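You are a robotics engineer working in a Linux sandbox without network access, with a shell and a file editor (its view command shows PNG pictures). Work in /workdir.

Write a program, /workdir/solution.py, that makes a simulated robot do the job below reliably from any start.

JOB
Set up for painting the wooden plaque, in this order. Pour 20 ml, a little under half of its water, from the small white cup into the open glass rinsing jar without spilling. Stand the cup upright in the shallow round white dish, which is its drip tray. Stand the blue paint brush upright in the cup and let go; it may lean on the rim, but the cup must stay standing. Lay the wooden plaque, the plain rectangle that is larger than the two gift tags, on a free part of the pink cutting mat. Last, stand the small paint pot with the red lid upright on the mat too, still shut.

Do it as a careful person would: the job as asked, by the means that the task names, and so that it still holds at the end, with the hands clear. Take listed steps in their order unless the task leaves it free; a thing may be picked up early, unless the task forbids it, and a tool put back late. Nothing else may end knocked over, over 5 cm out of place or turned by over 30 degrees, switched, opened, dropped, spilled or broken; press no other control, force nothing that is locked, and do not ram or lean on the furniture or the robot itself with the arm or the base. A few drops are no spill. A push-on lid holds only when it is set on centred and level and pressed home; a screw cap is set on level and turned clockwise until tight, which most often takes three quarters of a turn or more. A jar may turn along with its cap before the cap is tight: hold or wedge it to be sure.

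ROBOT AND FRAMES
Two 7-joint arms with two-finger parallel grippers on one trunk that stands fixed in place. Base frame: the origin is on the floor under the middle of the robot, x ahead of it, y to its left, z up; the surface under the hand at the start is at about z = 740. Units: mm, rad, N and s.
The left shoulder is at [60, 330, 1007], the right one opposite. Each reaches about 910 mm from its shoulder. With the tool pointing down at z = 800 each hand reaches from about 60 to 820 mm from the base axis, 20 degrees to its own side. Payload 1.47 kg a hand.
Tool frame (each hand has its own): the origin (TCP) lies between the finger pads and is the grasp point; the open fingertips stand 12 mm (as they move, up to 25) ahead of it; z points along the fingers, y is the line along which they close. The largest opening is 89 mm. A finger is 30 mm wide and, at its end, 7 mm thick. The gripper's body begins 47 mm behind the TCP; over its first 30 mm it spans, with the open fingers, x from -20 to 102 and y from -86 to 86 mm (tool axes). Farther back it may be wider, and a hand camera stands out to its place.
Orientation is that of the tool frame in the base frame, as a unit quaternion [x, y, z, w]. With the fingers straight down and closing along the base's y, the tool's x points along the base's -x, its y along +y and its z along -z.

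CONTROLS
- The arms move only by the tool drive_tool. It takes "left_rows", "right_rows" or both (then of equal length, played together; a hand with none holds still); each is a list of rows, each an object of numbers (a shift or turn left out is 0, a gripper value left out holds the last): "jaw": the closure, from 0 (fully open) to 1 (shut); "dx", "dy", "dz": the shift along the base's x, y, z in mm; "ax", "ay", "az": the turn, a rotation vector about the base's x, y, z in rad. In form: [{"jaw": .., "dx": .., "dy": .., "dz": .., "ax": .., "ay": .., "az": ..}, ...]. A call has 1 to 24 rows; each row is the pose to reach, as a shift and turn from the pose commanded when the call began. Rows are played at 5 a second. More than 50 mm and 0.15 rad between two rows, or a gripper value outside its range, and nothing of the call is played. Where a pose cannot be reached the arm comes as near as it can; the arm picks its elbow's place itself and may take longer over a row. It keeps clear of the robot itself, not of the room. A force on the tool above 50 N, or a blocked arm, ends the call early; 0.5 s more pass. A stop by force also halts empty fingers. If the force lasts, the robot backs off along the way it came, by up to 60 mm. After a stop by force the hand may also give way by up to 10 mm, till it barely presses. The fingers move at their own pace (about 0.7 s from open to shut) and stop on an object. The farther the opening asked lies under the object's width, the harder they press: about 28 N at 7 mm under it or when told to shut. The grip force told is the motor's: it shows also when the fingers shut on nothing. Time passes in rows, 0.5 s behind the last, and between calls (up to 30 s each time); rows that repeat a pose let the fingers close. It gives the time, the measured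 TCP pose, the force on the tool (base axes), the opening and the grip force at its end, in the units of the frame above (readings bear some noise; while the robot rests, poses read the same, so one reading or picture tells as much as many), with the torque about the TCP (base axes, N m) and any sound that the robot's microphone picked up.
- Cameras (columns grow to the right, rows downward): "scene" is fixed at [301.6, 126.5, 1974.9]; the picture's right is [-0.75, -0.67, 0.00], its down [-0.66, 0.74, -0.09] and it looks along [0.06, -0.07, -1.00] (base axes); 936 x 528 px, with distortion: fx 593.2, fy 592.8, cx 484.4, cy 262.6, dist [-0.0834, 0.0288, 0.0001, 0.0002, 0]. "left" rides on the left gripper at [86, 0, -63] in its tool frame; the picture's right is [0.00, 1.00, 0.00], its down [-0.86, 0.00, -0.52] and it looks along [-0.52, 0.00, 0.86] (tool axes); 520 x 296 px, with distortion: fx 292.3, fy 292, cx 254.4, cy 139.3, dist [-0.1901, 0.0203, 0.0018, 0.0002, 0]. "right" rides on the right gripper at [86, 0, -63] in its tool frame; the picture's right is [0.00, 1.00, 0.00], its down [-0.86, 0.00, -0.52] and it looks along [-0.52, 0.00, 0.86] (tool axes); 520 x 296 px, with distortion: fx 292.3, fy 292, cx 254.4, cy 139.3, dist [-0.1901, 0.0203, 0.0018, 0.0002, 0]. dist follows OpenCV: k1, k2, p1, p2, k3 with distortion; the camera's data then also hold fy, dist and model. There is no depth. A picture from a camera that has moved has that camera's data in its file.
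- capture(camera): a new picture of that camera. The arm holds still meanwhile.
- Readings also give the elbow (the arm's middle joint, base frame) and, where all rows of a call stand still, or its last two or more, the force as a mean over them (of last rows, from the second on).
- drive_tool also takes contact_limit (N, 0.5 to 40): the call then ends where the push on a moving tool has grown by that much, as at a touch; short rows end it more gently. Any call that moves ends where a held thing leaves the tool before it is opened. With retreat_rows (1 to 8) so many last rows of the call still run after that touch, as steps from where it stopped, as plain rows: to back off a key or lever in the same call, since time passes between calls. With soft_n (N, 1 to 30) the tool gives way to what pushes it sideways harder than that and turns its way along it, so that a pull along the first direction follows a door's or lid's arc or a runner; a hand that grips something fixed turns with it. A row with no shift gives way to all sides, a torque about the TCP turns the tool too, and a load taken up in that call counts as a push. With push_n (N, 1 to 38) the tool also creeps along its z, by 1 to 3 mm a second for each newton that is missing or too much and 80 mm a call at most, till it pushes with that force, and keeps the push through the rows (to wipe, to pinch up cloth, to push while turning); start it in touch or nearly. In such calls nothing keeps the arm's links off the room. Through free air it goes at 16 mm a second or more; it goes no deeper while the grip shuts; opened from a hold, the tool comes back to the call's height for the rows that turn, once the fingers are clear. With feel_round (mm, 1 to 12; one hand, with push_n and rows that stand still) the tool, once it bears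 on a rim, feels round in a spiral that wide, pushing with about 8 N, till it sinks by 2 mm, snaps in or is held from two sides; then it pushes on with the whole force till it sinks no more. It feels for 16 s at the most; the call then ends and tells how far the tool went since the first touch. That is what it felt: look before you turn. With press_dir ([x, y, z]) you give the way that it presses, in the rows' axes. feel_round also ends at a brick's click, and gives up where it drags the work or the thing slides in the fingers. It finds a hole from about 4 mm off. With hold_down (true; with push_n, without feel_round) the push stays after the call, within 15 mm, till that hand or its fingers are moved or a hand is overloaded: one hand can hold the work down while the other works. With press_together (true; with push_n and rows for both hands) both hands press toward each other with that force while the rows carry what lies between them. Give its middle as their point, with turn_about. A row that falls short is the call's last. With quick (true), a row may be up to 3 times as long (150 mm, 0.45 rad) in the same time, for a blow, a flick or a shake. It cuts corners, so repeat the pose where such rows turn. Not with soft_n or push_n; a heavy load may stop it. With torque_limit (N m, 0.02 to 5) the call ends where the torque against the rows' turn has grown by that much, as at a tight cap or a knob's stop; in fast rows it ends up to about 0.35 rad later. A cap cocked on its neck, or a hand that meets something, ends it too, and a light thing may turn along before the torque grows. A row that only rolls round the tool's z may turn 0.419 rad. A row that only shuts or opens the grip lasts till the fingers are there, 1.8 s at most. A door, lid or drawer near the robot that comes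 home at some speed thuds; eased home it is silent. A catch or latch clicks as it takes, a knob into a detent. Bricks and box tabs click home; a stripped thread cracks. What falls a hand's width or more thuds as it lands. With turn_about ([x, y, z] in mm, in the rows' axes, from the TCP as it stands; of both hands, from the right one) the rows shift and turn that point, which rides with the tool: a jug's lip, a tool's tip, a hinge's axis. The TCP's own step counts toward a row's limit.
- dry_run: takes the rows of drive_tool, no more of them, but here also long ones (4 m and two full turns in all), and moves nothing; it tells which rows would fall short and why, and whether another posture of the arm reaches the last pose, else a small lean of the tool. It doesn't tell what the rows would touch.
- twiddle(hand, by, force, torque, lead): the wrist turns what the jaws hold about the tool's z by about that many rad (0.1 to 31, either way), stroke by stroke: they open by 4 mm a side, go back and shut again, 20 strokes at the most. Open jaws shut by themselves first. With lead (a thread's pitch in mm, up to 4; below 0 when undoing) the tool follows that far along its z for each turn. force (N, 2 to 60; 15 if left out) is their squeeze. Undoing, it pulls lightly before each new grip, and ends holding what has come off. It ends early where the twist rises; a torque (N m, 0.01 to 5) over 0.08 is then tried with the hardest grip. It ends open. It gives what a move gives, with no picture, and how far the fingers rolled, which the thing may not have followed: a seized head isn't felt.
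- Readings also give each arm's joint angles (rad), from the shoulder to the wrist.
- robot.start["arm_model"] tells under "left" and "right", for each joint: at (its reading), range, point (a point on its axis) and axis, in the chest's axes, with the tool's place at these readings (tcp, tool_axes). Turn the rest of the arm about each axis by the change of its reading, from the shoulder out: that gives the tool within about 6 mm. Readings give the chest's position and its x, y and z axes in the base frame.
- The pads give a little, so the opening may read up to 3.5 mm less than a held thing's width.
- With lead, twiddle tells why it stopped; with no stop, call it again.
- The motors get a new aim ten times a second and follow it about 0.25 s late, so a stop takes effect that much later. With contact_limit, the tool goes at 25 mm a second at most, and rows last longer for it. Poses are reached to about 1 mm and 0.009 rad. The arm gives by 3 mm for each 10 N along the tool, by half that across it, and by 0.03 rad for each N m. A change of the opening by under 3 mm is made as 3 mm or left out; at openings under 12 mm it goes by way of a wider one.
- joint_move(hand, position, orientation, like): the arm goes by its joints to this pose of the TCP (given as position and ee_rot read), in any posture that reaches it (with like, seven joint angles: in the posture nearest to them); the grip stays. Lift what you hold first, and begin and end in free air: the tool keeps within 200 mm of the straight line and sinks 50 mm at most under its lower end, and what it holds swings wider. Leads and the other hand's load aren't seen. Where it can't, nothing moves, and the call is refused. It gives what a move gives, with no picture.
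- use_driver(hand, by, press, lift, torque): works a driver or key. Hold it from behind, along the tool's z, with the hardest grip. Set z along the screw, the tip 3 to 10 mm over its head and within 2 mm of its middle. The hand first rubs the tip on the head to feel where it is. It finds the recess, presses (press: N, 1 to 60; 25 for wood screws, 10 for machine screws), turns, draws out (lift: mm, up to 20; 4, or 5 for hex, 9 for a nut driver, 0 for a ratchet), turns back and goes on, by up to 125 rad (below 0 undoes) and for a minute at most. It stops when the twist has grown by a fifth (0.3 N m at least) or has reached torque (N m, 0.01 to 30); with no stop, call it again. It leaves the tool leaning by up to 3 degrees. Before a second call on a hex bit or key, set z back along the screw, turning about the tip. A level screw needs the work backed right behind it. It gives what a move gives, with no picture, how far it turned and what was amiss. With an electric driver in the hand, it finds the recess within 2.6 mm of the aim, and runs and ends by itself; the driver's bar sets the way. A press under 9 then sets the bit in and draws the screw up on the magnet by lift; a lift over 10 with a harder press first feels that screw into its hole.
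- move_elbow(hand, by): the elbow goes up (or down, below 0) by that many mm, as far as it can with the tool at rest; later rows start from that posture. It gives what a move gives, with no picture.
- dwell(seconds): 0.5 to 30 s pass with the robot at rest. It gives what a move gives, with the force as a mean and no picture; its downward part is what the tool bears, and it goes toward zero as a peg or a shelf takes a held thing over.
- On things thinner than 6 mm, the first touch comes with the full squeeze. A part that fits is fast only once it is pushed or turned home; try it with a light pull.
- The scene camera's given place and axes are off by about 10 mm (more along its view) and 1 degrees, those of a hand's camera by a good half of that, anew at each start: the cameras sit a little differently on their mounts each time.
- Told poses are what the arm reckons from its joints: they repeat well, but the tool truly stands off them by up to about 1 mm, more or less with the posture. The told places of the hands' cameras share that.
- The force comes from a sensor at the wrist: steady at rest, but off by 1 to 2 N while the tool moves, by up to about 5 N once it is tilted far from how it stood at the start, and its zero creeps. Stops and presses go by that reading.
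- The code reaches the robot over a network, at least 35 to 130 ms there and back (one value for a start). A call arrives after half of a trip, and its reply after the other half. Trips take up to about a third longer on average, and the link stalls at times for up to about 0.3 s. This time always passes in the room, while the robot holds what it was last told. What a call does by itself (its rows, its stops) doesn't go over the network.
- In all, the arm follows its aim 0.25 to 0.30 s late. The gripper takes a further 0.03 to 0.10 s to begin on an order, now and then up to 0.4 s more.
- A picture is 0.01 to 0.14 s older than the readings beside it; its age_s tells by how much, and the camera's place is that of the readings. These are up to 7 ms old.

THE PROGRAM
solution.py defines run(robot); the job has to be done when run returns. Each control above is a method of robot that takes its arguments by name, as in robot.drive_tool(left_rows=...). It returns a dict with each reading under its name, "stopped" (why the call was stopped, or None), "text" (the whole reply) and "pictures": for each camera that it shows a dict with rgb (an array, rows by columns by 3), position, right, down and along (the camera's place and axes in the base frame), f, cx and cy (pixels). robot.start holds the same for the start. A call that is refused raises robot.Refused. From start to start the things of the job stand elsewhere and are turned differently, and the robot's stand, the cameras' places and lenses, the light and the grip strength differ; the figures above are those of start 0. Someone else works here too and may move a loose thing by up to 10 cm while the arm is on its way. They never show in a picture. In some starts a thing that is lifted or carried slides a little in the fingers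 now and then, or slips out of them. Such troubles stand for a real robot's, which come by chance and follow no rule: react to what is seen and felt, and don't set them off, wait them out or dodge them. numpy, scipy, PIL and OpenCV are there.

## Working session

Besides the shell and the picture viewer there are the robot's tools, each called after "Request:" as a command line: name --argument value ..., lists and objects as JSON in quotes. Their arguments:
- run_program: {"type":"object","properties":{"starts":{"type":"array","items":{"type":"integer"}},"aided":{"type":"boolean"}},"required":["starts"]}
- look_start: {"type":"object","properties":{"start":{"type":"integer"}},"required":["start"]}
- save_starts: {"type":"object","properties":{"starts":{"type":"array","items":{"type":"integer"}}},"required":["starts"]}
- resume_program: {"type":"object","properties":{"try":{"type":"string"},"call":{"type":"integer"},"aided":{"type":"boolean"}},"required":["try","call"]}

Start 0 reads:
time_s: 0.0
left_position: [427.0, 178.4, 1060.7]
left_ee_rot: [0.0, 1.0, 0.0, 0.0]
left_ft_force: [0.0, 0.0, 0.0]
left_torque: [0.0, 0.0, 0.0]
left_width: 88.8
left_grip_force: 0.0
left_joint angles: [1.419, -0.454, -0.829, 2.047, -0.333, 1.422, -2.447]
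left_elbow: [84.1, 431.0, 1285.8]
right_position: [421.7, -190.3, 1083.2]
right_ee_rot: [0.0, 1.0, 0.0, 0.0]
right_ft_force: [0.0, 0.0, 0.0]
right_torque: [0.0, 0.0, 0.0]
right_width: 88.8
right_grip_force: 0.2
right_joint angles: [1.428, -0.501, -0.815, 2.004, -0.358, 1.501, -2.436]
right_elbow: [82.1, -444.0, 1281.1]
chest position: [-0.2, -0.1, 1007.0]
chest axes: [[1.0, -0.0002, 0.0], [0.0002, 1.0, 0.0], [0.0, 0.0, 1.0]]
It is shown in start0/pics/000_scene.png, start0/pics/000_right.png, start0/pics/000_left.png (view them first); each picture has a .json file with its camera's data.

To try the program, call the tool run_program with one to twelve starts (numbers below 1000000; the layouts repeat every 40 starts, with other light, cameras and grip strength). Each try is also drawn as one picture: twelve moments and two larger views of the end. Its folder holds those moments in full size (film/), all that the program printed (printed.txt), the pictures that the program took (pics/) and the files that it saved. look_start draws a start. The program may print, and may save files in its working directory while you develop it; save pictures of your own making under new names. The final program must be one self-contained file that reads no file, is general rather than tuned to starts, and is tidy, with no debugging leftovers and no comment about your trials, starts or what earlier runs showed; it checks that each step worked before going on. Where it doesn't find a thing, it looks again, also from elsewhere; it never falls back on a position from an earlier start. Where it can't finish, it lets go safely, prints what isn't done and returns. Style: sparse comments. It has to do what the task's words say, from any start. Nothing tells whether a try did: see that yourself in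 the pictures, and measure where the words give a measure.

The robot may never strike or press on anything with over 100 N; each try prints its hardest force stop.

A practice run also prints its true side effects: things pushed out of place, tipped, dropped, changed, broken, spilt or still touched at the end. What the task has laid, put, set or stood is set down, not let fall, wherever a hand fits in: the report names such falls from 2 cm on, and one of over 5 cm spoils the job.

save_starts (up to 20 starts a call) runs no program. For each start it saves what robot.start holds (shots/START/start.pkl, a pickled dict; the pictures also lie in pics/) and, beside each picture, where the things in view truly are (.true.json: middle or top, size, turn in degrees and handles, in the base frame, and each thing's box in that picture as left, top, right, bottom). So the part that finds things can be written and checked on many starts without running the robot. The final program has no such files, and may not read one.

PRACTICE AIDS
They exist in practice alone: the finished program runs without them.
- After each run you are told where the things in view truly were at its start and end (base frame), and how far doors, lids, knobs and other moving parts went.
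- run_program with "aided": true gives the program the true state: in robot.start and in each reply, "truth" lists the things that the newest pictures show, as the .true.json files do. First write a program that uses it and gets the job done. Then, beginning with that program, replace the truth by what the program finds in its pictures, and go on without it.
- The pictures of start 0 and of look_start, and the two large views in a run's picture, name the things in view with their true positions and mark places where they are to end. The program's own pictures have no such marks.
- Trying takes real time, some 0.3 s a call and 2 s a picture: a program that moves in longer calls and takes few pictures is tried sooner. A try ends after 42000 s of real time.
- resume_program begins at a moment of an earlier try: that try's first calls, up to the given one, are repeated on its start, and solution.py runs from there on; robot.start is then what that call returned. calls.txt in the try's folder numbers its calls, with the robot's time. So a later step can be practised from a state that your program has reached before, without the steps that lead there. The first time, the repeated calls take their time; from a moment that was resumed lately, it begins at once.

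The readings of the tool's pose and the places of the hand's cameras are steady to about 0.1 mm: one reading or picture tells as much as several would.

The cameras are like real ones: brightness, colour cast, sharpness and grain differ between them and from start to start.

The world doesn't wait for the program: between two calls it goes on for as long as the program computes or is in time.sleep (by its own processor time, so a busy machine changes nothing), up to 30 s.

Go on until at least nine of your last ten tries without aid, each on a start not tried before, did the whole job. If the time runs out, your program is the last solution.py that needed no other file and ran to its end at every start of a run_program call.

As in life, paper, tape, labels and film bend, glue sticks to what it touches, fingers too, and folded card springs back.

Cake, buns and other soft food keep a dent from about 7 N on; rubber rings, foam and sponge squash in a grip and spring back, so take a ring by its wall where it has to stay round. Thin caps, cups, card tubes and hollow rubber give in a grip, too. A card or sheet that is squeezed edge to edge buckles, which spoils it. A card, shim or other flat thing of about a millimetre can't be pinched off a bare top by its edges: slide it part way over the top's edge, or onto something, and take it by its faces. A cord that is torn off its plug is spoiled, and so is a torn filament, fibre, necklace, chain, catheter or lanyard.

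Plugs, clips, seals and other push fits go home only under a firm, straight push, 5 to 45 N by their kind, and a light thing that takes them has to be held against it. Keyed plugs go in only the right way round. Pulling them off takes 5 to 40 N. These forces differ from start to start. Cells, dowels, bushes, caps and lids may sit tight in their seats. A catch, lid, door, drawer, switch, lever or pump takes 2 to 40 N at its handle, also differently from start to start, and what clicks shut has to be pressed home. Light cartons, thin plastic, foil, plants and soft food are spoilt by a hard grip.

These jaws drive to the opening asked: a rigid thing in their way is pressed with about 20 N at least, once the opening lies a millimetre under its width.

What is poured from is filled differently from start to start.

```bash
cd /workdir; ls -laR . | head -50; cat start0/pics/*.json; nproc; free -g; python3 -c "import cv2, scipy, numpy; print(cv2.__version__, scipy.__version__, numpy.__version__)"; pip list 2>/dev/null
```

```text
.:
total 16
drwxr-xr-x  4 agent agent 4096 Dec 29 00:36 .
drwxr-xr-x 22 root  root  4096 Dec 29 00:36 ..
drwxr-xr-x  2 agent agent 4096 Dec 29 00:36 pics
drwxr-xr-x  3 agent agent 4096 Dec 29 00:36 start0

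./pics:
total 8
drwxr-xr-x 2 agent agent 4096 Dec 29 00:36 .
drwxr-xr-x 4 agent agent 4096 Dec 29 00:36 ..

./start0:
total 12
drwxr-xr-x 3 agent agent 4096 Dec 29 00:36 .
drwxr-xr-x 4 agent agent 4096 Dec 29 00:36 ..
drwxr-xr-x 2 agent agent 4096 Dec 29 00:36 pics

./start0/pics:
total 1268
drwxr-xr-x 2 agent agent   4096 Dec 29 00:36 .
drwxr-xr-x 3 agent agent   4096 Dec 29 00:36 ..
-rw-r--r-- 1 agent agent    272 Jan  1  1970 000_left.json
-rw-r--r-- 1 agent agent 216275 Jan  1  1970 000_left.png
-rw-r--r-- 1 agent agent    272 Jan  1  1970 000_right.json
-rw-r--r-- 1 agent agent 213356 Jan  1  1970 000_right.png
-rw-r--r-- 1 agent agent    275 Jan  1  1970 000_scene.json
-rw-r--r-- 1 agent agent 842474 Jan  1  1970 000_scene.png
{"position": [341.1, 178.9, 1124.0], "right": [-0.0002, 1.0, 0.0013], "down": [0.8562, -0.0005, 0.5168], "along": [0.5168, 0.0011, -0.8562], "f": 292.3, "cx": 254.4, "cy": 139.3, "fy": 292.0, "dist": [-0.1901, 0.0203, 0.0018, 0.0002, 0], "model": "radial", "age_s": 0.042}{"position": [335.2, -190.6, 1146.4], "right": [0.0003, 1.0, 0.0005], "down": [0.8558, -0.0006, 0.5173], "along": [0.5173, 0.0004, -0.8558], "f": 292.3, "cx": 254.4, "cy": 139.3, "fy": 292.0, "dist": [-0.1901, 0.0203, 0.0018, 0.0002, 0], "model": "radial", "age_s": 0.044}{"position": [301.6, 126.5, 1974.9], "right": [-0.7464, -0.6655, 0.0], "down": [-0.6627, 0.7432, -0.0927], "along": [0.0617, -0.0692, -0.9957], "f": 593.2, "cx": 484.4, "cy": 262.6, "fy": 592.8, "dist": [-0.0834, 0.0288, 0.0001, 0.0002, 0], "model": "radial", "age_s": 0.045}2
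               total        used        free      shared  buff/cache   available
Mem:               3           0           3           0           0           3
Swap:              0           0           0
4.12.0 1.16.1 2.3.5
```

View /workdir/start0/pics/000_scene.png

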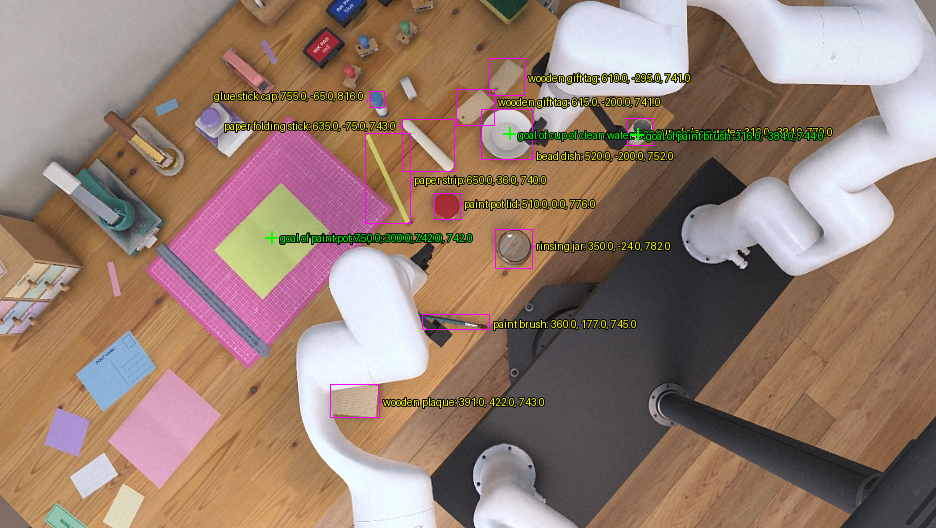

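View /workdir/start0/pics/000_left.png

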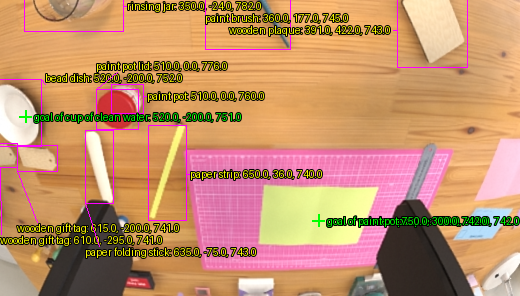

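View /workdir/start0/pics/000_right.png

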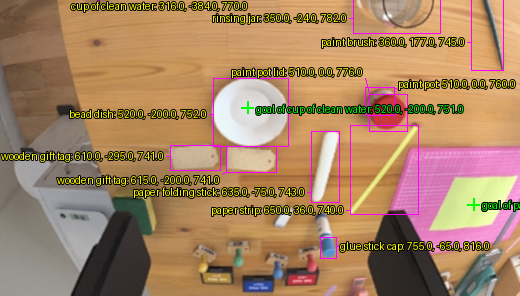

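Request:
save_starts --starts '[0,1,2,3,4,5,6,7,8,9,10,11,12,13,14,15,16,17,18,19]'

```text
shots/0: start.pkl, pics/000_scene.true.json, pics/000_right.true.json, pics/000_left.true.json
shots/1: start.pkl, pics/000_scene.true.json, pics/000_right.true.json, pics/000_left.true.json
shots/2: start.pkl, pics/000_scene.true.json, pics/000_right.true.json, pics/000_left.true.json
shots/3: start.pkl, pics/000_scene.true.json, pics/000_right.true.json, pics/000_left.true.json
shots/4: start.pkl, pics/000_scene.true.json, pics/000_right.true.json, pics/000_left.true.json
shots/5: start.pkl, pics/000_scene.true.json, pics/000_right.true.json, pics/000_left.true.json
shots/6: start.pkl, pics/000_scene.true.json, pics/000_right.true.json, pics/000_left.true.json
shots/7: start.pkl, pics/000_scene.true.json, pics/000_right.true.json, pics/000_left.true.json
shots/8: start.pkl, pics/000_scene.true.json, pics/000_right.true.json, pics/000_left.true.json
shots/9: start.pkl, pics/000_scene.true.json, pics/000_right.true.json, pics/000_left.true.json
shots/10: start.pkl, pics/000_scene.true.json, pics/000_right.true.json, pics/000_left.true.json
shots/11: start.pkl, pics/000_scene.true.json, pics/000_right.true.json, pics/000_left.true.json
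shots/12: start.pkl, pics/000_scene.true.json, pics/000_right.true.json, pics/000_left.true.json
shots/13: start.pkl, pics/000_scene.true.json, pics/000_right.true.json, pics/000_left.true.json
shots/14: start.pkl, pics/000_scene.true.json, pics/000_right.true.json, pics/000_left.true.json
shots/15: start.pkl, pics/000_scene.true.json, pics/000_right.true.json, pics/000_left.true.json
shots/16: start.pkl, pics/000_scene.true.json, pics/000_right.true.json, pics/000_left.true.json
shots/17: start.pkl, pics/000_scene.true.json, pics/000_right.true.json, pics/000_left.true.json
shots/18: start.pkl, pics/000_scene.true.json, pics/000_right.true.json, pics/000_left.true.json
shots/19: start.pkl, pics/000_scene.true.json, pics/000_right.true.json, pics/000_left.true.json
```

```bash
cd /workdir; ls shots/0 shots/0/pics; cat shots/0/pics/000_scene.true.json; echo; python3 -c "
import pickle
s=pickle.load(open('shots/0/start.pkl','rb'))
for k,v in s.items():
    if k=='pictures':
        for c,p in v.items(): print(c,{kk:(vv if kk!='rgb' else vv.shape) for kk,vv in p.items()})
    else: print(k,repr(v))
"
```

```text
shots/0:
pics
start.pkl

shots/0/pics:
000_left.json
000_left.png
000_left.true.json
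000_right.json
000_right.png
000_right.true.json
000_scene.json
000_scene.png
000_scene.true.json
{"time_s": 0.0, "things": [{"name": "cup of clean water", "centre": [316.0, -384.0, 770.0], "size": [40.0, 40.0, 60.0], "yaw": 141.0, "tilt": 0, "foot_top_z": [740.0, 800.0], "box": [627, 118, 652, 145]}, {"name": "rinsing jar", "centre": [350.0, -24.0, 782.0], "size": [72.0, 72.0, 85.0], "yaw": 100.0, "tilt": 0, "foot_top_z": [740.0, 825.0], "box": [495, 229, 532, 268]}, {"name": "bead dish", "centre": [520.0, -200.0, 752.0], "size": [110.0, 110.0, 24.0], "yaw": -90.0, "tilt": 0, "foot_top_z": [740.0, 764.0], "box": [481, 109, 532, 159]}, {"name": "paint brush", "centre": [360.0, 177.0, 745.0], "size": [184.0, 10.0, 10.0], "yaw": -148.0, "tilt": 0, "foot_top_z": [739.0, 750.0], "box": [422, 314, 489, 329]}, {"name": "water cup", "top": [316.0, -384.0, 744.0], "size": [26.0, 26.0], "yaw": 141.0}, {"name": "wooden plaque", "centre": [391.0, 422.0, 743.0], "size": [100.0, 65.0, 6.0], "yaw": 37.0, "tilt": 0, "foot_top_z": [740.0, 746.0], "box": [330, 384, 379, 417]}, {"name": "pink cutting mat", "top": [750.0, 300.0, 742.0], "size": [420.0, 280.0], "yaw": -90.0}, {"name": "paint pot", "centre": [510.0, 0.0, 760.0], "size": [48.0, 48.0, 40.0], "yaw": -90.0, "tilt": 0, "foot_top_z": [740.0, 780.0]}, {"name": "paint pot lid", "centre": [510.0, 0.0, 776.0], "size": [53.0, 53.0, 12.0], "yaw": -90.0, "tilt": 0, "foot_top_z": [770.0, 782.0], "box": [434, 193, 460, 219]}, {"name": "wooden gift tag", "centre": [615.0, -200.0, 741.0], "size": [80.0, 45.0, 3.0], "yaw": -96.0, "tilt": 0, "foot_top_z": [740.0, 743.0], "box": [456, 89, 494, 125]}, {"name": "wooden gift tag", "centre": [610.0, -295.0, 741.0], "size": [80.0, 45.0, 3.0], "yaw": -85.0, "tilt": 0, "foot_top_z": [740.0, 743.0], "box":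 [489, 58, 524, 95]}, {"name": "paper folding stick", "centre": [635.0, -75.0, 743.0], "size": [150.0, 25.0, 7.0], "yaw": -4.0, "tilt": 3, "foot_top_z": [739.0, 748.0], "box": [402, 119, 454, 171]}, {"name": "paper strip", "centre": [650.0, 36.0, 740.0], "corners": [[749.0, -1.0, 740.0], [556.0, 81.0, 740.0], [552.0, 72.0, 740.0], [745.0, -10.0, 740.0]], "top_z": 740.0, "own_corners": [[552.0, 72.0, 740.0], [745.0, -10.0, 740.0], [749.0, -1.0, 740.0], [556.0, 81.0, 740.0]], "lies_open": 1.0, "box": [365, 133, 410, 223]}, {"name": "glue stick cap", "centre": [755.0, -65.0, 816.0], "size": [24.0, 24.0, 27.0], "yaw": -90.0, "tilt": 0, "foot_top_z": [802.0, 829.0], "box": [370, 91, 384, 107]}]}
stopped None
text 'time_s: 0.0\nleft_position: [427.0, 178.4, 1060.7]\nleft_ee_rot: [0.0, 1.0, 0.0, 0.0]\nleft_ft_force: [0.0, 0.0, 0.0]\nleft_torque: [0.0, 0.0, 0.0]\nleft_width: 88.8\nleft_grip_force: 0.0\nleft_joint angles: [1.419, -0.454, -0.829, 2.047, -0.333, 1.422, -2.447]\nleft_elbow: [84.1, 431.0, 1285.8]\nright_position: [421.7, -190.3, 1083.2]\nright_ee_rot: [0.0, 1.0, 0.0, 0.0]\nright_ft_force: [0.0, 0.0, 0.0]\nright_torque: [0.0, 0.0, 0.0]\nright_width: 88.8\nright_grip_force: 0.2\nright_joint angles: [1.428, -0.501, -0.815, 2.004, -0.358, 1.501, -2.436]\nright_elbow: [82.1, -444.0, 1281.1]\nchest position: [-0.2, -0.1, 1007.0]\nchest axes: [[1.0, -0.0002, 0.0], [0.0002, 1.0, 0.0], [0.0, 0.0, 1.0]]'
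time_s 0.0
left_position [427.0, 178.4, 1060.7]
left_ee_rot [0.0, 1.0, 0.0, 0.0]
left_ft_force [0.0, 0.0, 0.0]
left_torque [0.0, 0.0, 0.0]
left_width 88.8
left_grip_force 0.0
left_joint angles [1.419, -0.454, -0.829, 2.047, -0.333, 1.422, -2.447]
left_elbow [84.1, 431.0, 1285.8]
right_position [421.7, -190.3, 1083.2]
right_ee_rot [0.0, 1.0, 0.0, 0.0]
right_ft_force [0.0, 0.0, 0.0]
right_torque [0.0, 0.0, 0.0]
right_width 88.8
right_grip_force 0.2
right_joint angles [1.428, -0.501, -0.815, 2.004, -0.358, 1.501, -2.436]
right_elbow [82.1, -444.0, 1281.1]
chest position [-0.2, -0.1, 1007.0]
chest axes [[1.0, -0.0002, 0.0], [0.0002, 1.0, 0.0], [0.0, 0.0, 1.0]]
scene {'position': array([ 301.6,  126.5, 1974.9]), 'right': array([-0.7464, -0.6655,  0.    ]), 'down': array([-0.6627,  0.7432, -0.0927]), 'along': array([ 0.0617, -0.0692, -0.9957]), 'f': 593.2, 'cx': 484.4, 'cy': 262.6, 'fy': 592.8, 'dist': array([-0.0834,  0.0288,  0.0001,  0.0002,  0.    ]), 'model': 'radial', 'age_s': 0.045, 'rgb': (528, 936, 3)}
right {'position': array([ 335.2, -190.6, 1146.4]), 'right': array([3.e-04, 1.e+00, 5.e-04]), 'down': array([ 8.558e-01, -6.000e-04,  5.173e-01]), 'along': array([ 5.173e-01,  4.000e-04, -8.558e-01]), 'f': 292.3, 'cx': 254.4, 'cy': 139.3, 'fy': 292.0, 'dist': array([-0.1901,  0.0203,  0.0018,  0.0002,  0.    ]), 'model': 'radial', 'age_s': 0.044, 'rgb': (296, 520, 3)}
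left {'position': array([ 341.1,  178.9, 1124. ]), 'right': array([-2.0e-04,  1.0e+00,  1.3e-03]), 'down': array([ 8.562e-01, -5.000e-04,  5.168e-01]), 'along': array([ 0.5168,  0.0011, -0.8562]), 'f': 292.3, 'cx': 254.4, 'cy': 139.3, 'fy': 292.0, 'dist': array([-0.1901,  0.0203,  0.0018,  0.0002,  0.    ]), 'model': 'radial', 'age_s': 0.042, 'rgb': (296, 520, 3)}
arm_model {'left': {'at': [1.4193, -0.45413, -0.82955, 2.04657, -0.33318, 1.42227, -2.44748], 'range': [[-3.05433, 3.05433], [-2.02458, 2.05949], [-3.05433, 3.05433], [-0.05236, 3.15905], [-3.05433, 3.05433], [-1.65806, 3.10669], [-3.05433, 3.05433]], 'point': [[60.0, 330.0, 0.0], [60.0, 330.0, 0.0], [40.6, 457.0, 263.3], [83.7, 431.4, 278.9], [368.5, 227.2, 300.5], [368.5, 227.2, 300.5], [426.9, 178.5, 203.5]], 'axis': [[0.0, 0.0, -1.0], [0.9885, 0.1509, 0.0], [0.0662, -0.4336, -0.8987], [0.5675, 0.7572, -0.3235], [-0.7599, 0.6329, 0.1483], [0.64, 0.7684, -0.0001], [0.0003, -0.0002, 1.0]], 'slides': [False, False, False, False, False, False, False], 'tcp': [426.9, 178.6, 53.7], 'tool_axes': [[-1.0, 0.0004, 0.0003], [0.0004, 1.0, 0.0002], [-0.0003, 0.0002, -1.0]]}, 'right': {'at': [1.42803, -0.50143, -0.81437, 2.00416, -0.35814, 1.50168, -2.43596], 'range': [[-3.05433, 3.05433], [-2.02458, 2.05949], [-3.05433, 3.05433], [-0.05236, 3.15905], [-3.05433, 3.05433], [-1.65806, 3.10669], [-3.05433, 3.05433]], 'point': [[60.0, -330.0, 0.0], [60.0, -330.0, 0.0], [40.0, -469.4, 256.9], [82.2, -443.5, 274.3], [363.9, -239.6, 323.1], [363.9, -239.6, 323.1], [421.8, -190.3, 226.1]], 'axis': [[0.0, 0.0, 1.0], [-0.9898, 0.1423, 0.0], [-0.0684, -0.4757, 0.8769], [-0.5886, 0.7289, 0.3495], [0.7598, 0.6465, -0.0688], [-0.6481, 0.7616, -0.0002], [0.0003, 0.0, -1.0]], 'slides': [False, False, False, False, False, False, False], 'tcp':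 [421.8, -190.3, 76.3], 'tool_axes': [[-1.0, 0.0007, -0.0003], [0.0007, 1.0, 0.0], [0.0003, 0.0, -1.0]]}}
```

```bash
cd /workdir; cat > tab.py <<'E'
import json,glob,sys,pickle
names=['cup of clean water','rinsing jar','bead dish','paint brush','wooden plaque','paint pot','pink cutting mat']
for s in range(40):
    try: st=pickle.load(open(f'shots/{s}/start.pkl','rb'))
    except: continue
    T={}
    for c in ['scene','left','right']:
        for t in json.load(open(f'shots/{s}/pics/000_{c}.true.json'))['things']:
            T.setdefault(t['name'],t)
    print(s,' | '.join((n.split()[-1][:5] if n!='cup of clean water' else 'cup')+' '+(str([int(x) for x in T[n].get('centre',T[n].get('top'))])+str([int(x) for x in T[n]['size']])+str(int(T[n]['yaw'])) if n in T else '-') for n in names).replace(', ',','))
    print('    ',st['left_position'],st['right_position'],st['chest position'],st['pictures']['scene']['position'],[k for k in T if k not in names])
E
python3 tab.py
python3 -c "
import cv2,numpy as np
for k in range(5):
    ims=[cv2.imread(f'shots/{s}/pics/000_scene.png') for s in range(4*k,4*k+4)]
    cv2.imwrite(f'/tmp/m{k}.png',np.vstack([np.hstack(ims[:2]),np.hstack(ims[2:])]))
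"
```

```text
0 cup [316,-384,770][40,40,60]141 | jar [350,-24,782][72,72,85]100 | dish [520,-200,752][110,110,24]-90 | brush [360,177,745][184,10,10]-148 | plaqu [391,422,743][100,65,6]37 | pot [510,0,760][48,48,40]-90 | mat [750,300,742][420,280]-90
     [427.0, 178.4, 1060.7] [421.7, -190.3, 1083.2] [-0.2, -0.1, 1007.0] [ 301.6  126.5 1974.9] ['water cup', 'paint pot lid', 'wooden gift tag', 'paper folding stick', 'paper strip', 'glue stick cap']
1 cup [392,-383,770][40,40,60]-157 | jar [266,-26,782][72,72,85]114 | dish [457,-273,752][110,110,24]-91 | brush [396,71,745][184,10,10]5 | plaqu [468,259,743][100,65,6]154 | pot [460,0,760][48,48,40]-90 | mat [700,300,742][420,280]-90
     [447.9, 116.9, 1056.9] [420.0, -195.8, 1058.5] [-0.1, -0.0, 1006.9] [ 540.7    4.9 2263.3] ['water cup', 'paint pot lid', 'wooden gift tag', 'paper strip', 'paper folding stick', 'glue stick cap', 'glue stick', 'eraser']
2 cup [372,-347,770][40,40,60]160 | jar [247,-26,782][72,72,85]-59 | dish [332,-225,752][110,110,24]136 | brush [218,167,745][184,10,10]84 | plaqu [320,115,743][100,65,6]-120 | pot [410,50,760][48,48,40]-90 | mat [650,350,742][420,280]-90
     [367.5, 134.5, 1123.8] [390.3, -248.3, 1103.7] [0.2, 0.0, 1007.0] [ 246.1   69.  1914.7] ['water cup', 'paint pot lid', 'wooden gift tag', 'paper strip', 'green-backed scouring sponge', 'paper folding stick', 'glue stick cap']
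3 cup [445,-368,770][40,40,60]177 | jar [321,-161,782][72,72,85]167 | dish [323,-351,752][110,110,24]-139 | brush [289,7,745][184,10,10]93 | plaqu [369,289,743][100,65,6]-41 | pot [460,-50,760][48,48,40]-90 | mat [700,250,742][420,280]-90
     [483.7, 95.3, 1145.3] [360.3, -290.2, 1092.0] [0.1, 0.0, 1007.0] [ 328.9  224.4 2230.2] ['water cup', 'paint pot lid', 'wooden gift tag', 'paper strip', 'paper folding stick', 'glue stick cap']
4 cup [275,-166,770][40,40,60]-89 | jar [371,79,782][72,72,85]19 | dish [398,-403,752][110,110,24]97 | brush [320,-15,745][184,10,10]166 | plaqu [416,222,743][100,65,6]13 | pot [460,0,760][48,48,40]-90 | mat [700,300,742][420,280]-90
     [366.1, 139.2, 1159.3] [361.7, -150.1, 1104.2] [0.1, 0.1, 1006.9] [ 687.9  293.5 1869.1] ['water cup', 'paint pot lid', 'wooden gift tag', 'paper folding stick']
5 cup [430,-453,770][40,40,60]117 | jar [303,-178,782][72,72,85]19 | dish [420,-250,752][110,110,24]-90 | brush [216,-122,745][184,10,10]-101 | plaqu [333,394,743][100,65,6]-139 | pot [410,-50,760][48,48,40]-90 | mat [650,250,742][420,280]-90
     [483.9, 83.2, 1141.1] [387.9, -251.9, 1091.1] [0.0, 0.1, 1007.0] [ 567.6   69.6 1925.4] ['water cup', 'wooden gift tag', 'paint pot lid', 'paper folding stick', 'glue stick cap', 'paper strip', 'glue stick', 'eraser']
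6 cup [413,-244,770][40,40,60]113 | jar [324,-130,782][72,72,85]-173 | dish [487,-486,752][110,110,24]-117 | brush [384,29,745][184,10,10]-103 | plaqu [343,251,743][100,65,6]-168 | pot [510,-100,760][48,48,40]-90 | mat [750,200,742][420,280]-90
     [386.2, 66.0, 1136.2] [368.7, -279.6, 1081.5] [-0.1, 0.0, 1007.0] [ 809.5   -8.6 1882.1] ['water cup', 'paint pot lid', 'wooden gift tag', 'paper folding stick']
7 cup [443,-328,770][40,40,60]48 | jar [291,-105,782][72,72,85]-13 | dish [479,-164,752][110,110,24]2 | brush [359,190,745][184,10,10]43 | plaqu [425,391,743][100,65,6]-24 | pot [460,0,760][48,48,40]-90 | mat [700,300,742][420,280]-90
     [372.0, 121.9, 1165.8] [369.4, -130.2, 1128.9] [-0.1, 0.0, 1007.0] [ 553.1  154.3 1882.9] ['water cup', 'paint pot lid', 'wooden gift tag', 'paper folding stick']
8 cup [274,-209,770][40,40,60]91 | jar [325,-105,782][72,72,85]17 | dish [379,-268,752][110,110,24]77 | brush [289,107,745][184,10,10]138 | plaqu [308,391,743][100,65,6]-117 | pot [460,50,760][48,48,40]-90 | mat [700,350,742][420,280]-90
     [362.0, 147.1, 1101.3] [365.5, -140.2, 1088.9] [0.0, -0.1, 1007.0] [ 757.   164.4 1868.8] ['water cup', 'paint pot lid', 'wooden gift tag', 'paper folding stick', 'paper strip']
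9 cup [449,-352,770][40,40,60]177 | jar [289,124,782][72,72,85]7 | dish [470,-200,752][110,110,24]-90 | brush [339,-71,745][184,10,10]-141 | plaqu [446,158,743][100,65,6]-99 | pot [460,0,760][48,48,40]-90 | mat [700,300,742][420,280]-90
     [370.3, 127.7, 1140.3] [357.6, -159.2, 1154.4] [-0.0, 0.1, 1007.0] [ 384.4  -16.2 1894.8] ['water cup', 'paint pot lid']
10 cup [222,-98,770][40,40,60]-82 | jar [220,-311,782][72,72,85]-147 | dish [392,-357,752][110,110,24]147 | brush [217,37,745][184,10,10]-76 | plaqu [267,243,743][100,65,6]24 | pot [410,0,760][48,48,40]-90 | mat [650,300,742][420,280]-90
     [369.9, 129.8, 1137.2] [405.0, -224.5, 1075.2] [-0.1, 0.1, 1007.1] [ 140.5 -159.5 1890.2] ['water cup', 'wooden gift tag', 'paint pot lid', 'paper folding stick', 'glue stick cap', 'eraser', 'glue stick', 'green-backed scouring sponge']
11 cup [400,-467,770][40,40,60]-60 | jar [266,-261,782][72,72,85]-155 | dish [420,-250,752][110,110,24]-90 | brush [346,58,745][184,10,10]-23 | plaqu [281,290,743][100,65,6]2 | pot [410,-50,760][48,48,40]-90 | mat [650,250,742][420,280]-90
     [390.7, 28.4, 1088.6] [371.9, -275.7, 1108.1] [0.1, -0.0, 1007.1] [ 676.9  115.9 1880.3] ['water cup', 'paint pot lid', 'paper strip', 'wooden gift tag', 'paper folding stick', 'glue stick cap', 'glue stick']
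12 cup [375,-156,770][40,40,60]35 | jar [376,101,782][72,72,85]26 | dish [397,-401,752][110,110,24]89 | brush [232,-41,745][184,10,10]83 | plaqu [385,380,743][100,65,6]100 | pot [410,0,760][48,48,40]-90 | mat [650,300,742][420,280]-90
     [349.9, 176.3, 1101.4] [357.8, -158.9, 1157.2] [0.0, -0.2, 1007.1] [ 455.3  112.  1931.8] ['water cup', 'paint pot lid', 'paper strip', 'wooden gift tag']
13 cup [258,-131,770][40,40,60]59 | jar [318,5,782][72,72,85]60 | dish [340,-352,752][110,110,24]-7 | brush [282,214,745][184,10,10]2 | plaqu [370,331,743][100,65,6]-136 | pot [410,50,760][48,48,40]-90 | mat [650,350,742][420,280]-90
     [355.7, 163.5, 1134.7] [380.4, -93.2, 1140.3] [-0.1, -0.0, 1007.0] [ 653.6  246.8 1888.6] ['water cup', 'paint pot lid', 'wooden gift tag', 'paper folding stick', 'glue stick cap', 'paper strip']
14 cup [392,-54,770][40,40,60]16 | jar [216,-148,782][72,72,85]-57 | dish [369,-319,752][110,110,24]40 | brush [301,110,745][184,10,10]51 | plaqu [380,394,743][100,65,6]-25 | pot [410,50,760][48,48,40]-90 | mat [650,350,742][420,280]-90
     [393.2, 243.1, 1062.1] [372.4, -120.0, 1151.2] [0.1, 0.1, 1007.2] [ 135.5   44.2 1903.8] ['water cup', 'paint pot lid', 'paper strip', 'perforated card', 'cutting mat', 'wooden gift tag', 'paper folding stick', 'glue stick cap']
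15 cup [198,-16,770][40,40,60]96 | jar [226,-213,782][72,72,85]-140 | dish [386,-203,752][110,110,24]33 | brush [267,90,745][184,10,10]-151 | plaqu [386,378,743][100,65,6]-176 | pot [410,50,760][48,48,40]-90 | mat [650,350,742][420,280]-90
     [351.6, 172.5, 1115.0] [372.4, -121.2, 1131.9] [-0.1, 0.1, 1007.0] [ 390.   214.2 1969.3] ['water cup', 'paint pot lid', 'wooden gift tag', 'paper folding stick', 'paper strip', 'glue stick cap']
16 cup [394,-418,770][40,40,60]82 | jar [314,-122,782][72,72,85]-20 | dish [470,-200,752][110,110,24]-90 | brush [322,219,745][184,10,10]-9 | plaqu [471,238,743][100,65,6]-108 | pot [460,0,760][48,48,40]-90 | mat [700,300,742][420,280]-90
     [384.3, 75.1, 1149.9] [357.3, -160.1, 1120.9] [-0.0, 0.1, 1007.1] [ 521.8   58.2 1924.5] ['water cup', 'paint pot lid', 'wooden gift tag', 'paper folding stick']
17 cup [279,-331,770][40,40,60]-140 | jar [269,-41,782][72,72,85]-111 | dish [397,-84,752][110,110,24]99 | brush [299,118,745][184,10,10]-25 | plaqu [294,346,743][100,65,6]65 | pot [460,50,760][48,48,40]-90 | mat [700,350,742][420,280]-90
     [359.6, 154.8, 1119.3] [376.0, -109.6, 1106.6] [0.1, 0.1, 1006.8] [ 577.     9.3 1978.9] ['water cup', 'paint pot lid', 'wooden gift tag', 'paper folding stick', 'glue stick cap']
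18 cup [215,-49,770][40,40,60]-7 | jar [239,-236,782][72,72,85]-32 | dish [420,-200,752][110,110,24]-90 | brush [284,51,745][184,10,10]157 | plaqu [234,245,743][100,65,6]157 | pot [410,0,760][48,48,40]-90 | mat [650,300,742][420,280]-90
     [349.9, 175.9, 1138.1] [351.6, -174.1, 1098.7] [0.1, -0.0, 1006.9] [ 158.6  274.7 1907.2] ['water cup', 'paint pot lid', 'wooden gift tag', 'paper folding stick', 'glue stick cap']
19 cup [282,-367,770][40,40,60]162 | jar [255,-191,782][72,72,85]73 | dish [404,-295,752][110,110,24]-129 | brush [261,135,745][184,10,10]-108 | plaqu [352,315,743][100,65,6]-179 | pot [410,0,760][48,48,40]-90 | mat [650,300,742][420,280]-90
     [374.2, 114.5, 1096.0] [390.3, -249.0, 1056.6] [-0.2, 0.0, 1007.0] [ 222.   141.7 1911.2] ['water cup', 'paint pot lid', 'wooden gift tag', 'paper folding stick', 'glue stick cap', 'paper strip', 'eraser', 'green-backed scouring sponge']
```

View /tmp/m0.png

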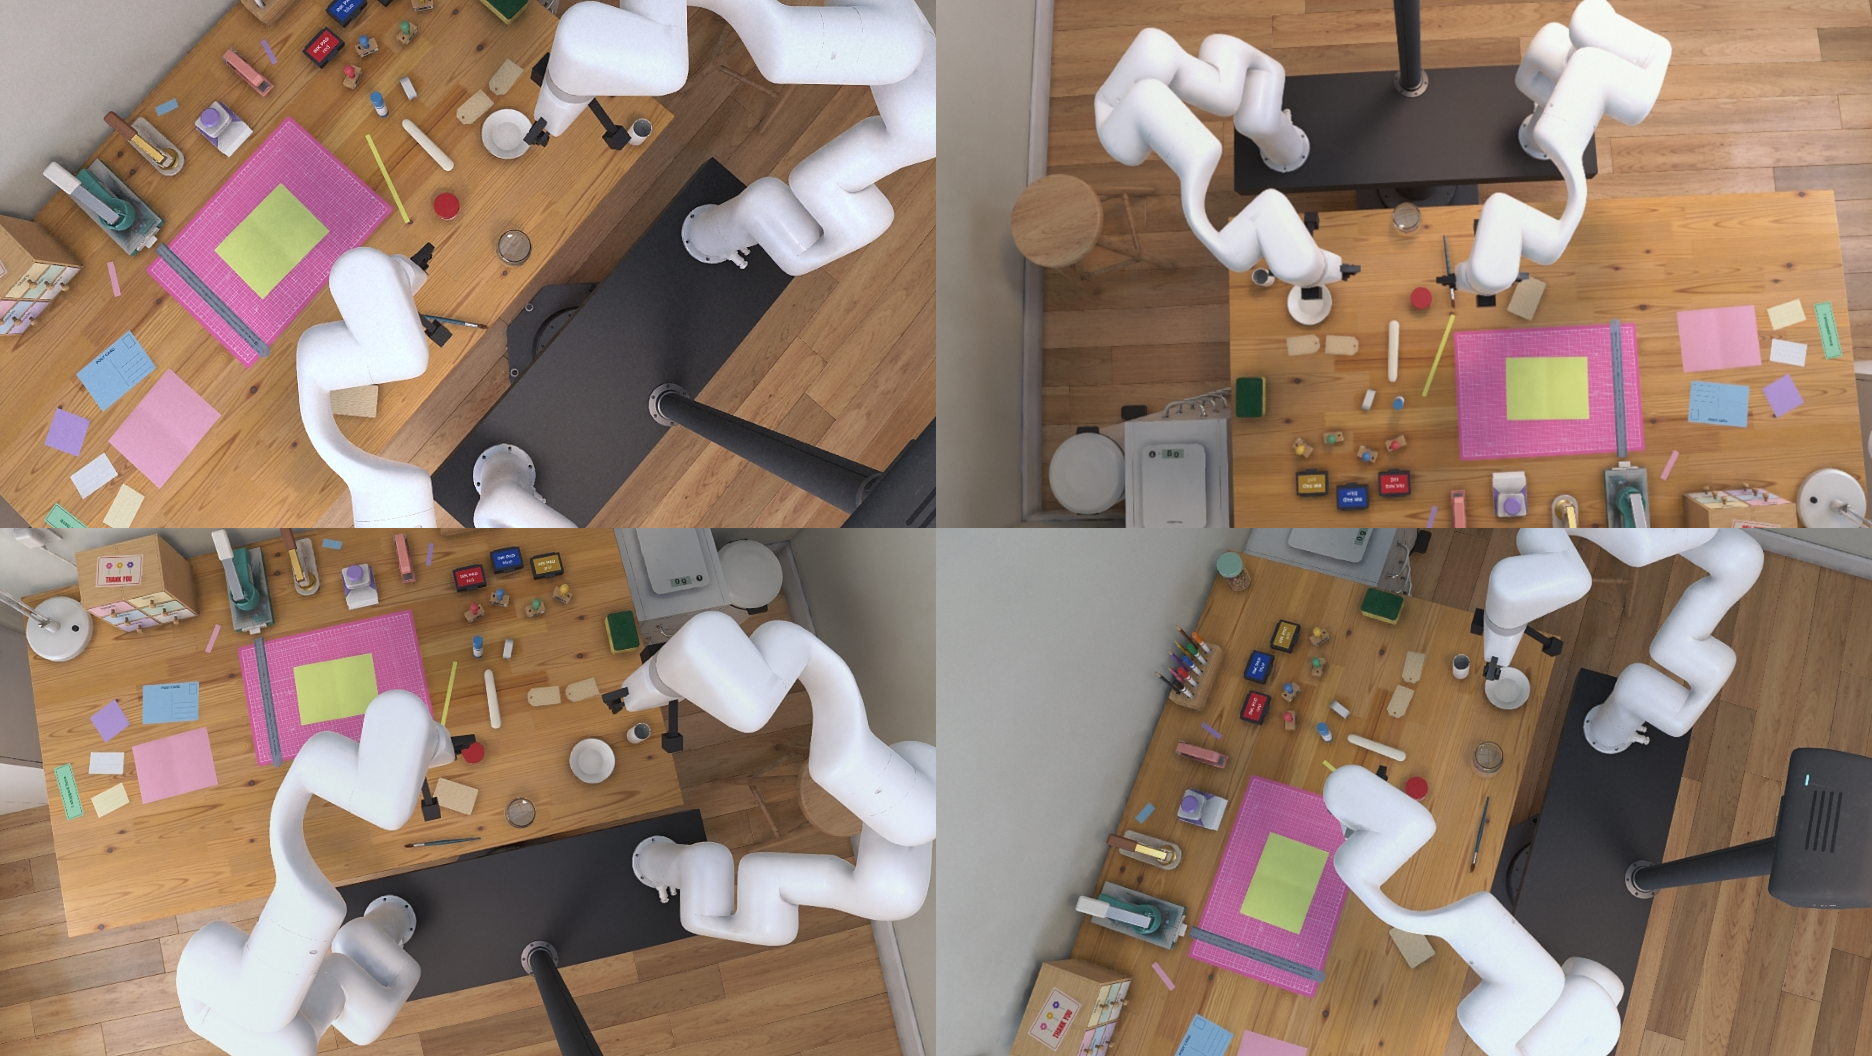

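View /tmp/m2.png

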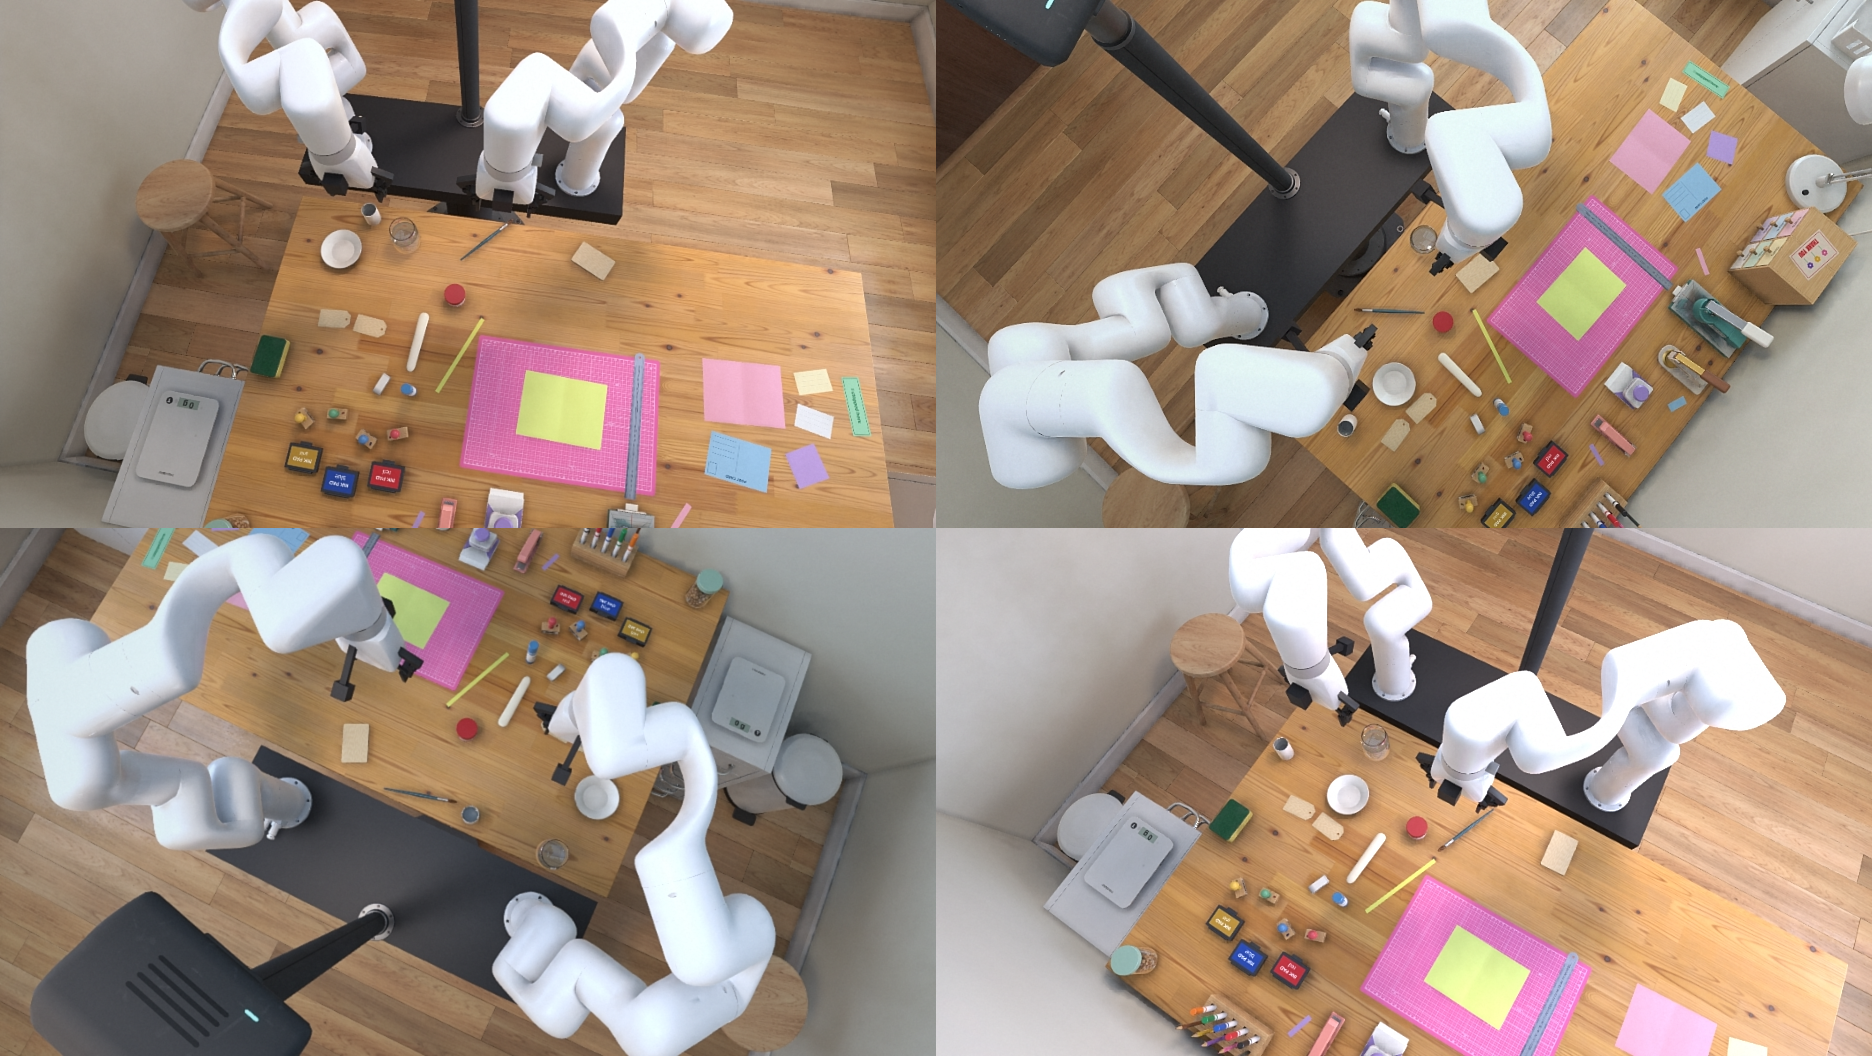

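View /tmp/m3.png

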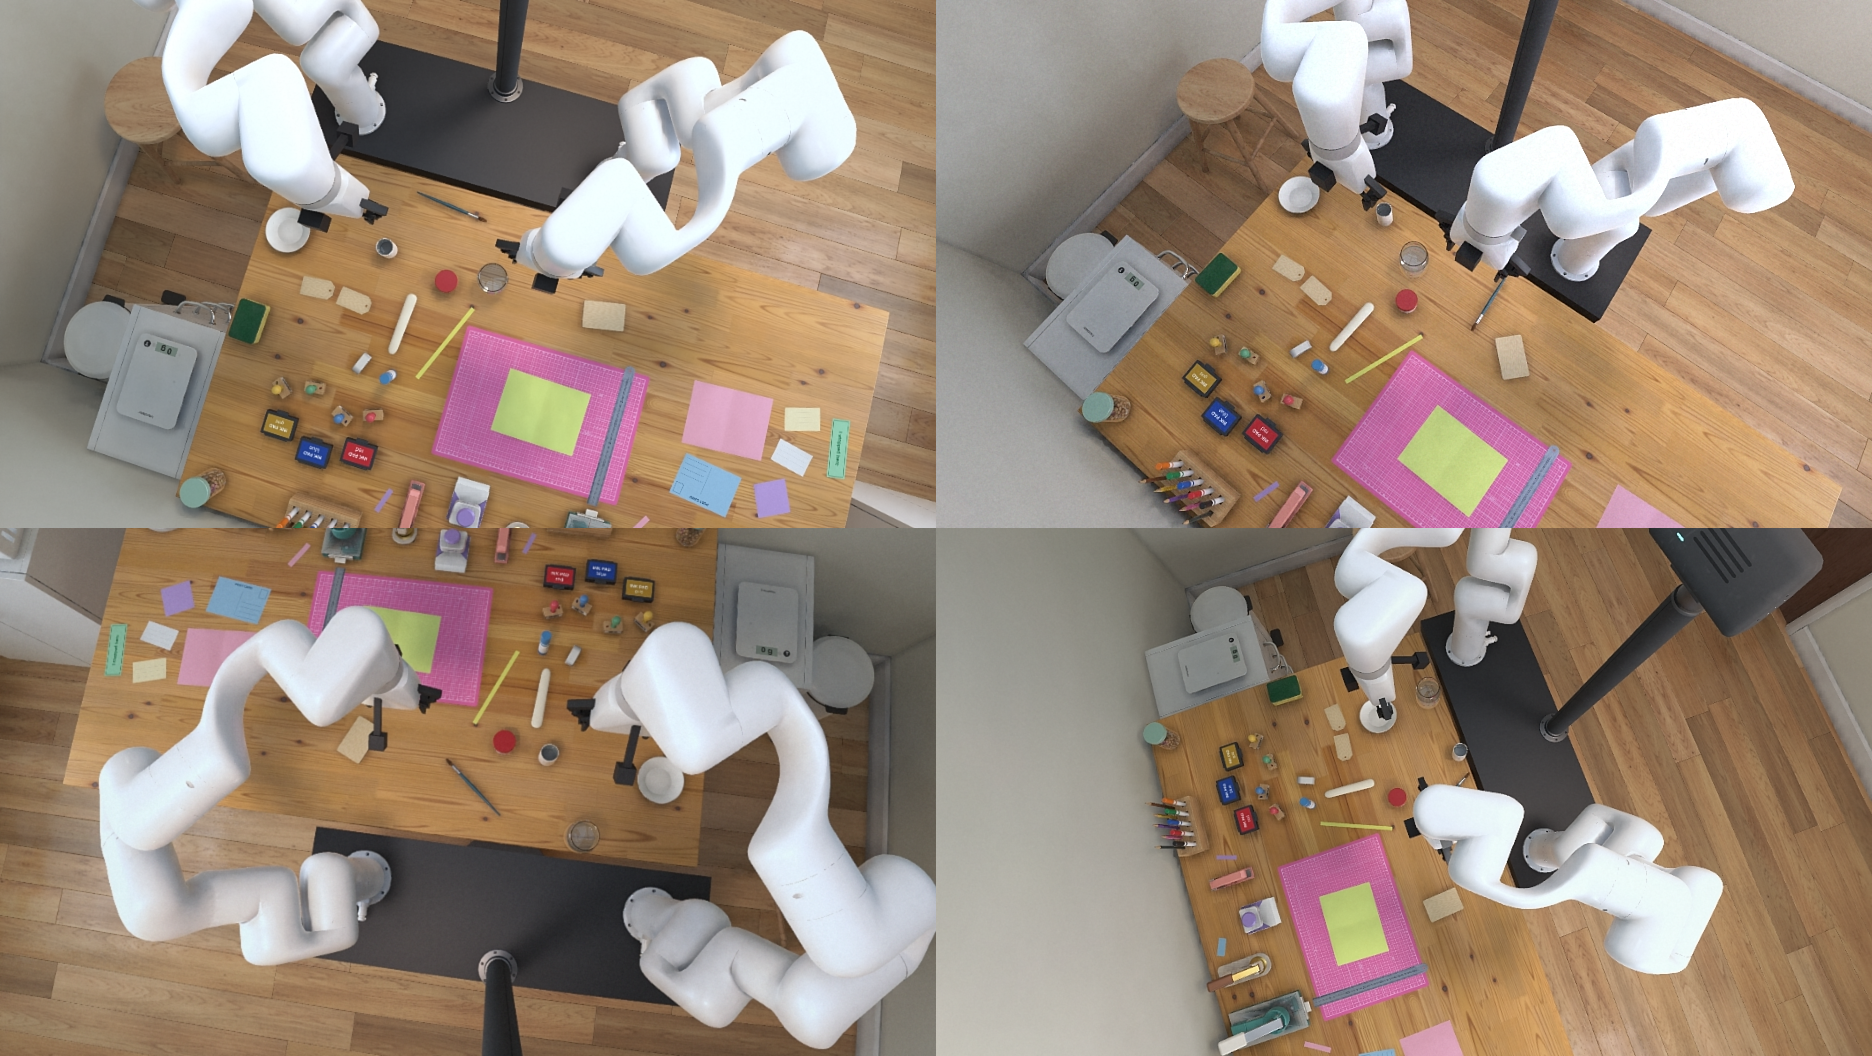

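Request:
look_start --start 15

```text
time_s: 0.0
left_position: [351.6, 172.5, 1115.0]
left_ee_rot: [0.001, 1.0, 0.0, 0.0]
left_ft_force: [0.0, 0.0, 0.0]
left_torque: [0.0, 0.0, 0.0]
left_width: 88.8
left_grip_force: 0.1
left_joint angles: [1.087, -0.543, -0.415, 2.065, -0.209, 1.58, -2.419]
left_elbow: [28.0, 436.8, 1283.0]
right_position: [372.4, -121.2, 1131.9]
right_ee_rot: [0.0, 1.0, 0.0, 0.0]
right_ft_force: [0.0, 0.0, 0.0]
right_torque: [0.0, 0.0, 0.0]
right_width: 88.8
right_grip_force: 0.1
right_joint angles: [1.018, -0.346, -0.335, 1.892, -0.112, 1.578, -2.442]
right_elbow: [47.1, -384.0, 1299.1]
chest position: [-0.1, 0.1, 1007.0]
chest axes: [[1.0, -0.0002, 0.0], [0.0002, 1.0, 0.0], [0.0, 0.0, 1.0]]
pictures: runs/002_start15/pics/000_scene.png, runs/002_start15/pics/000_right.png, runs/002_start15/pics/000_left.png
```

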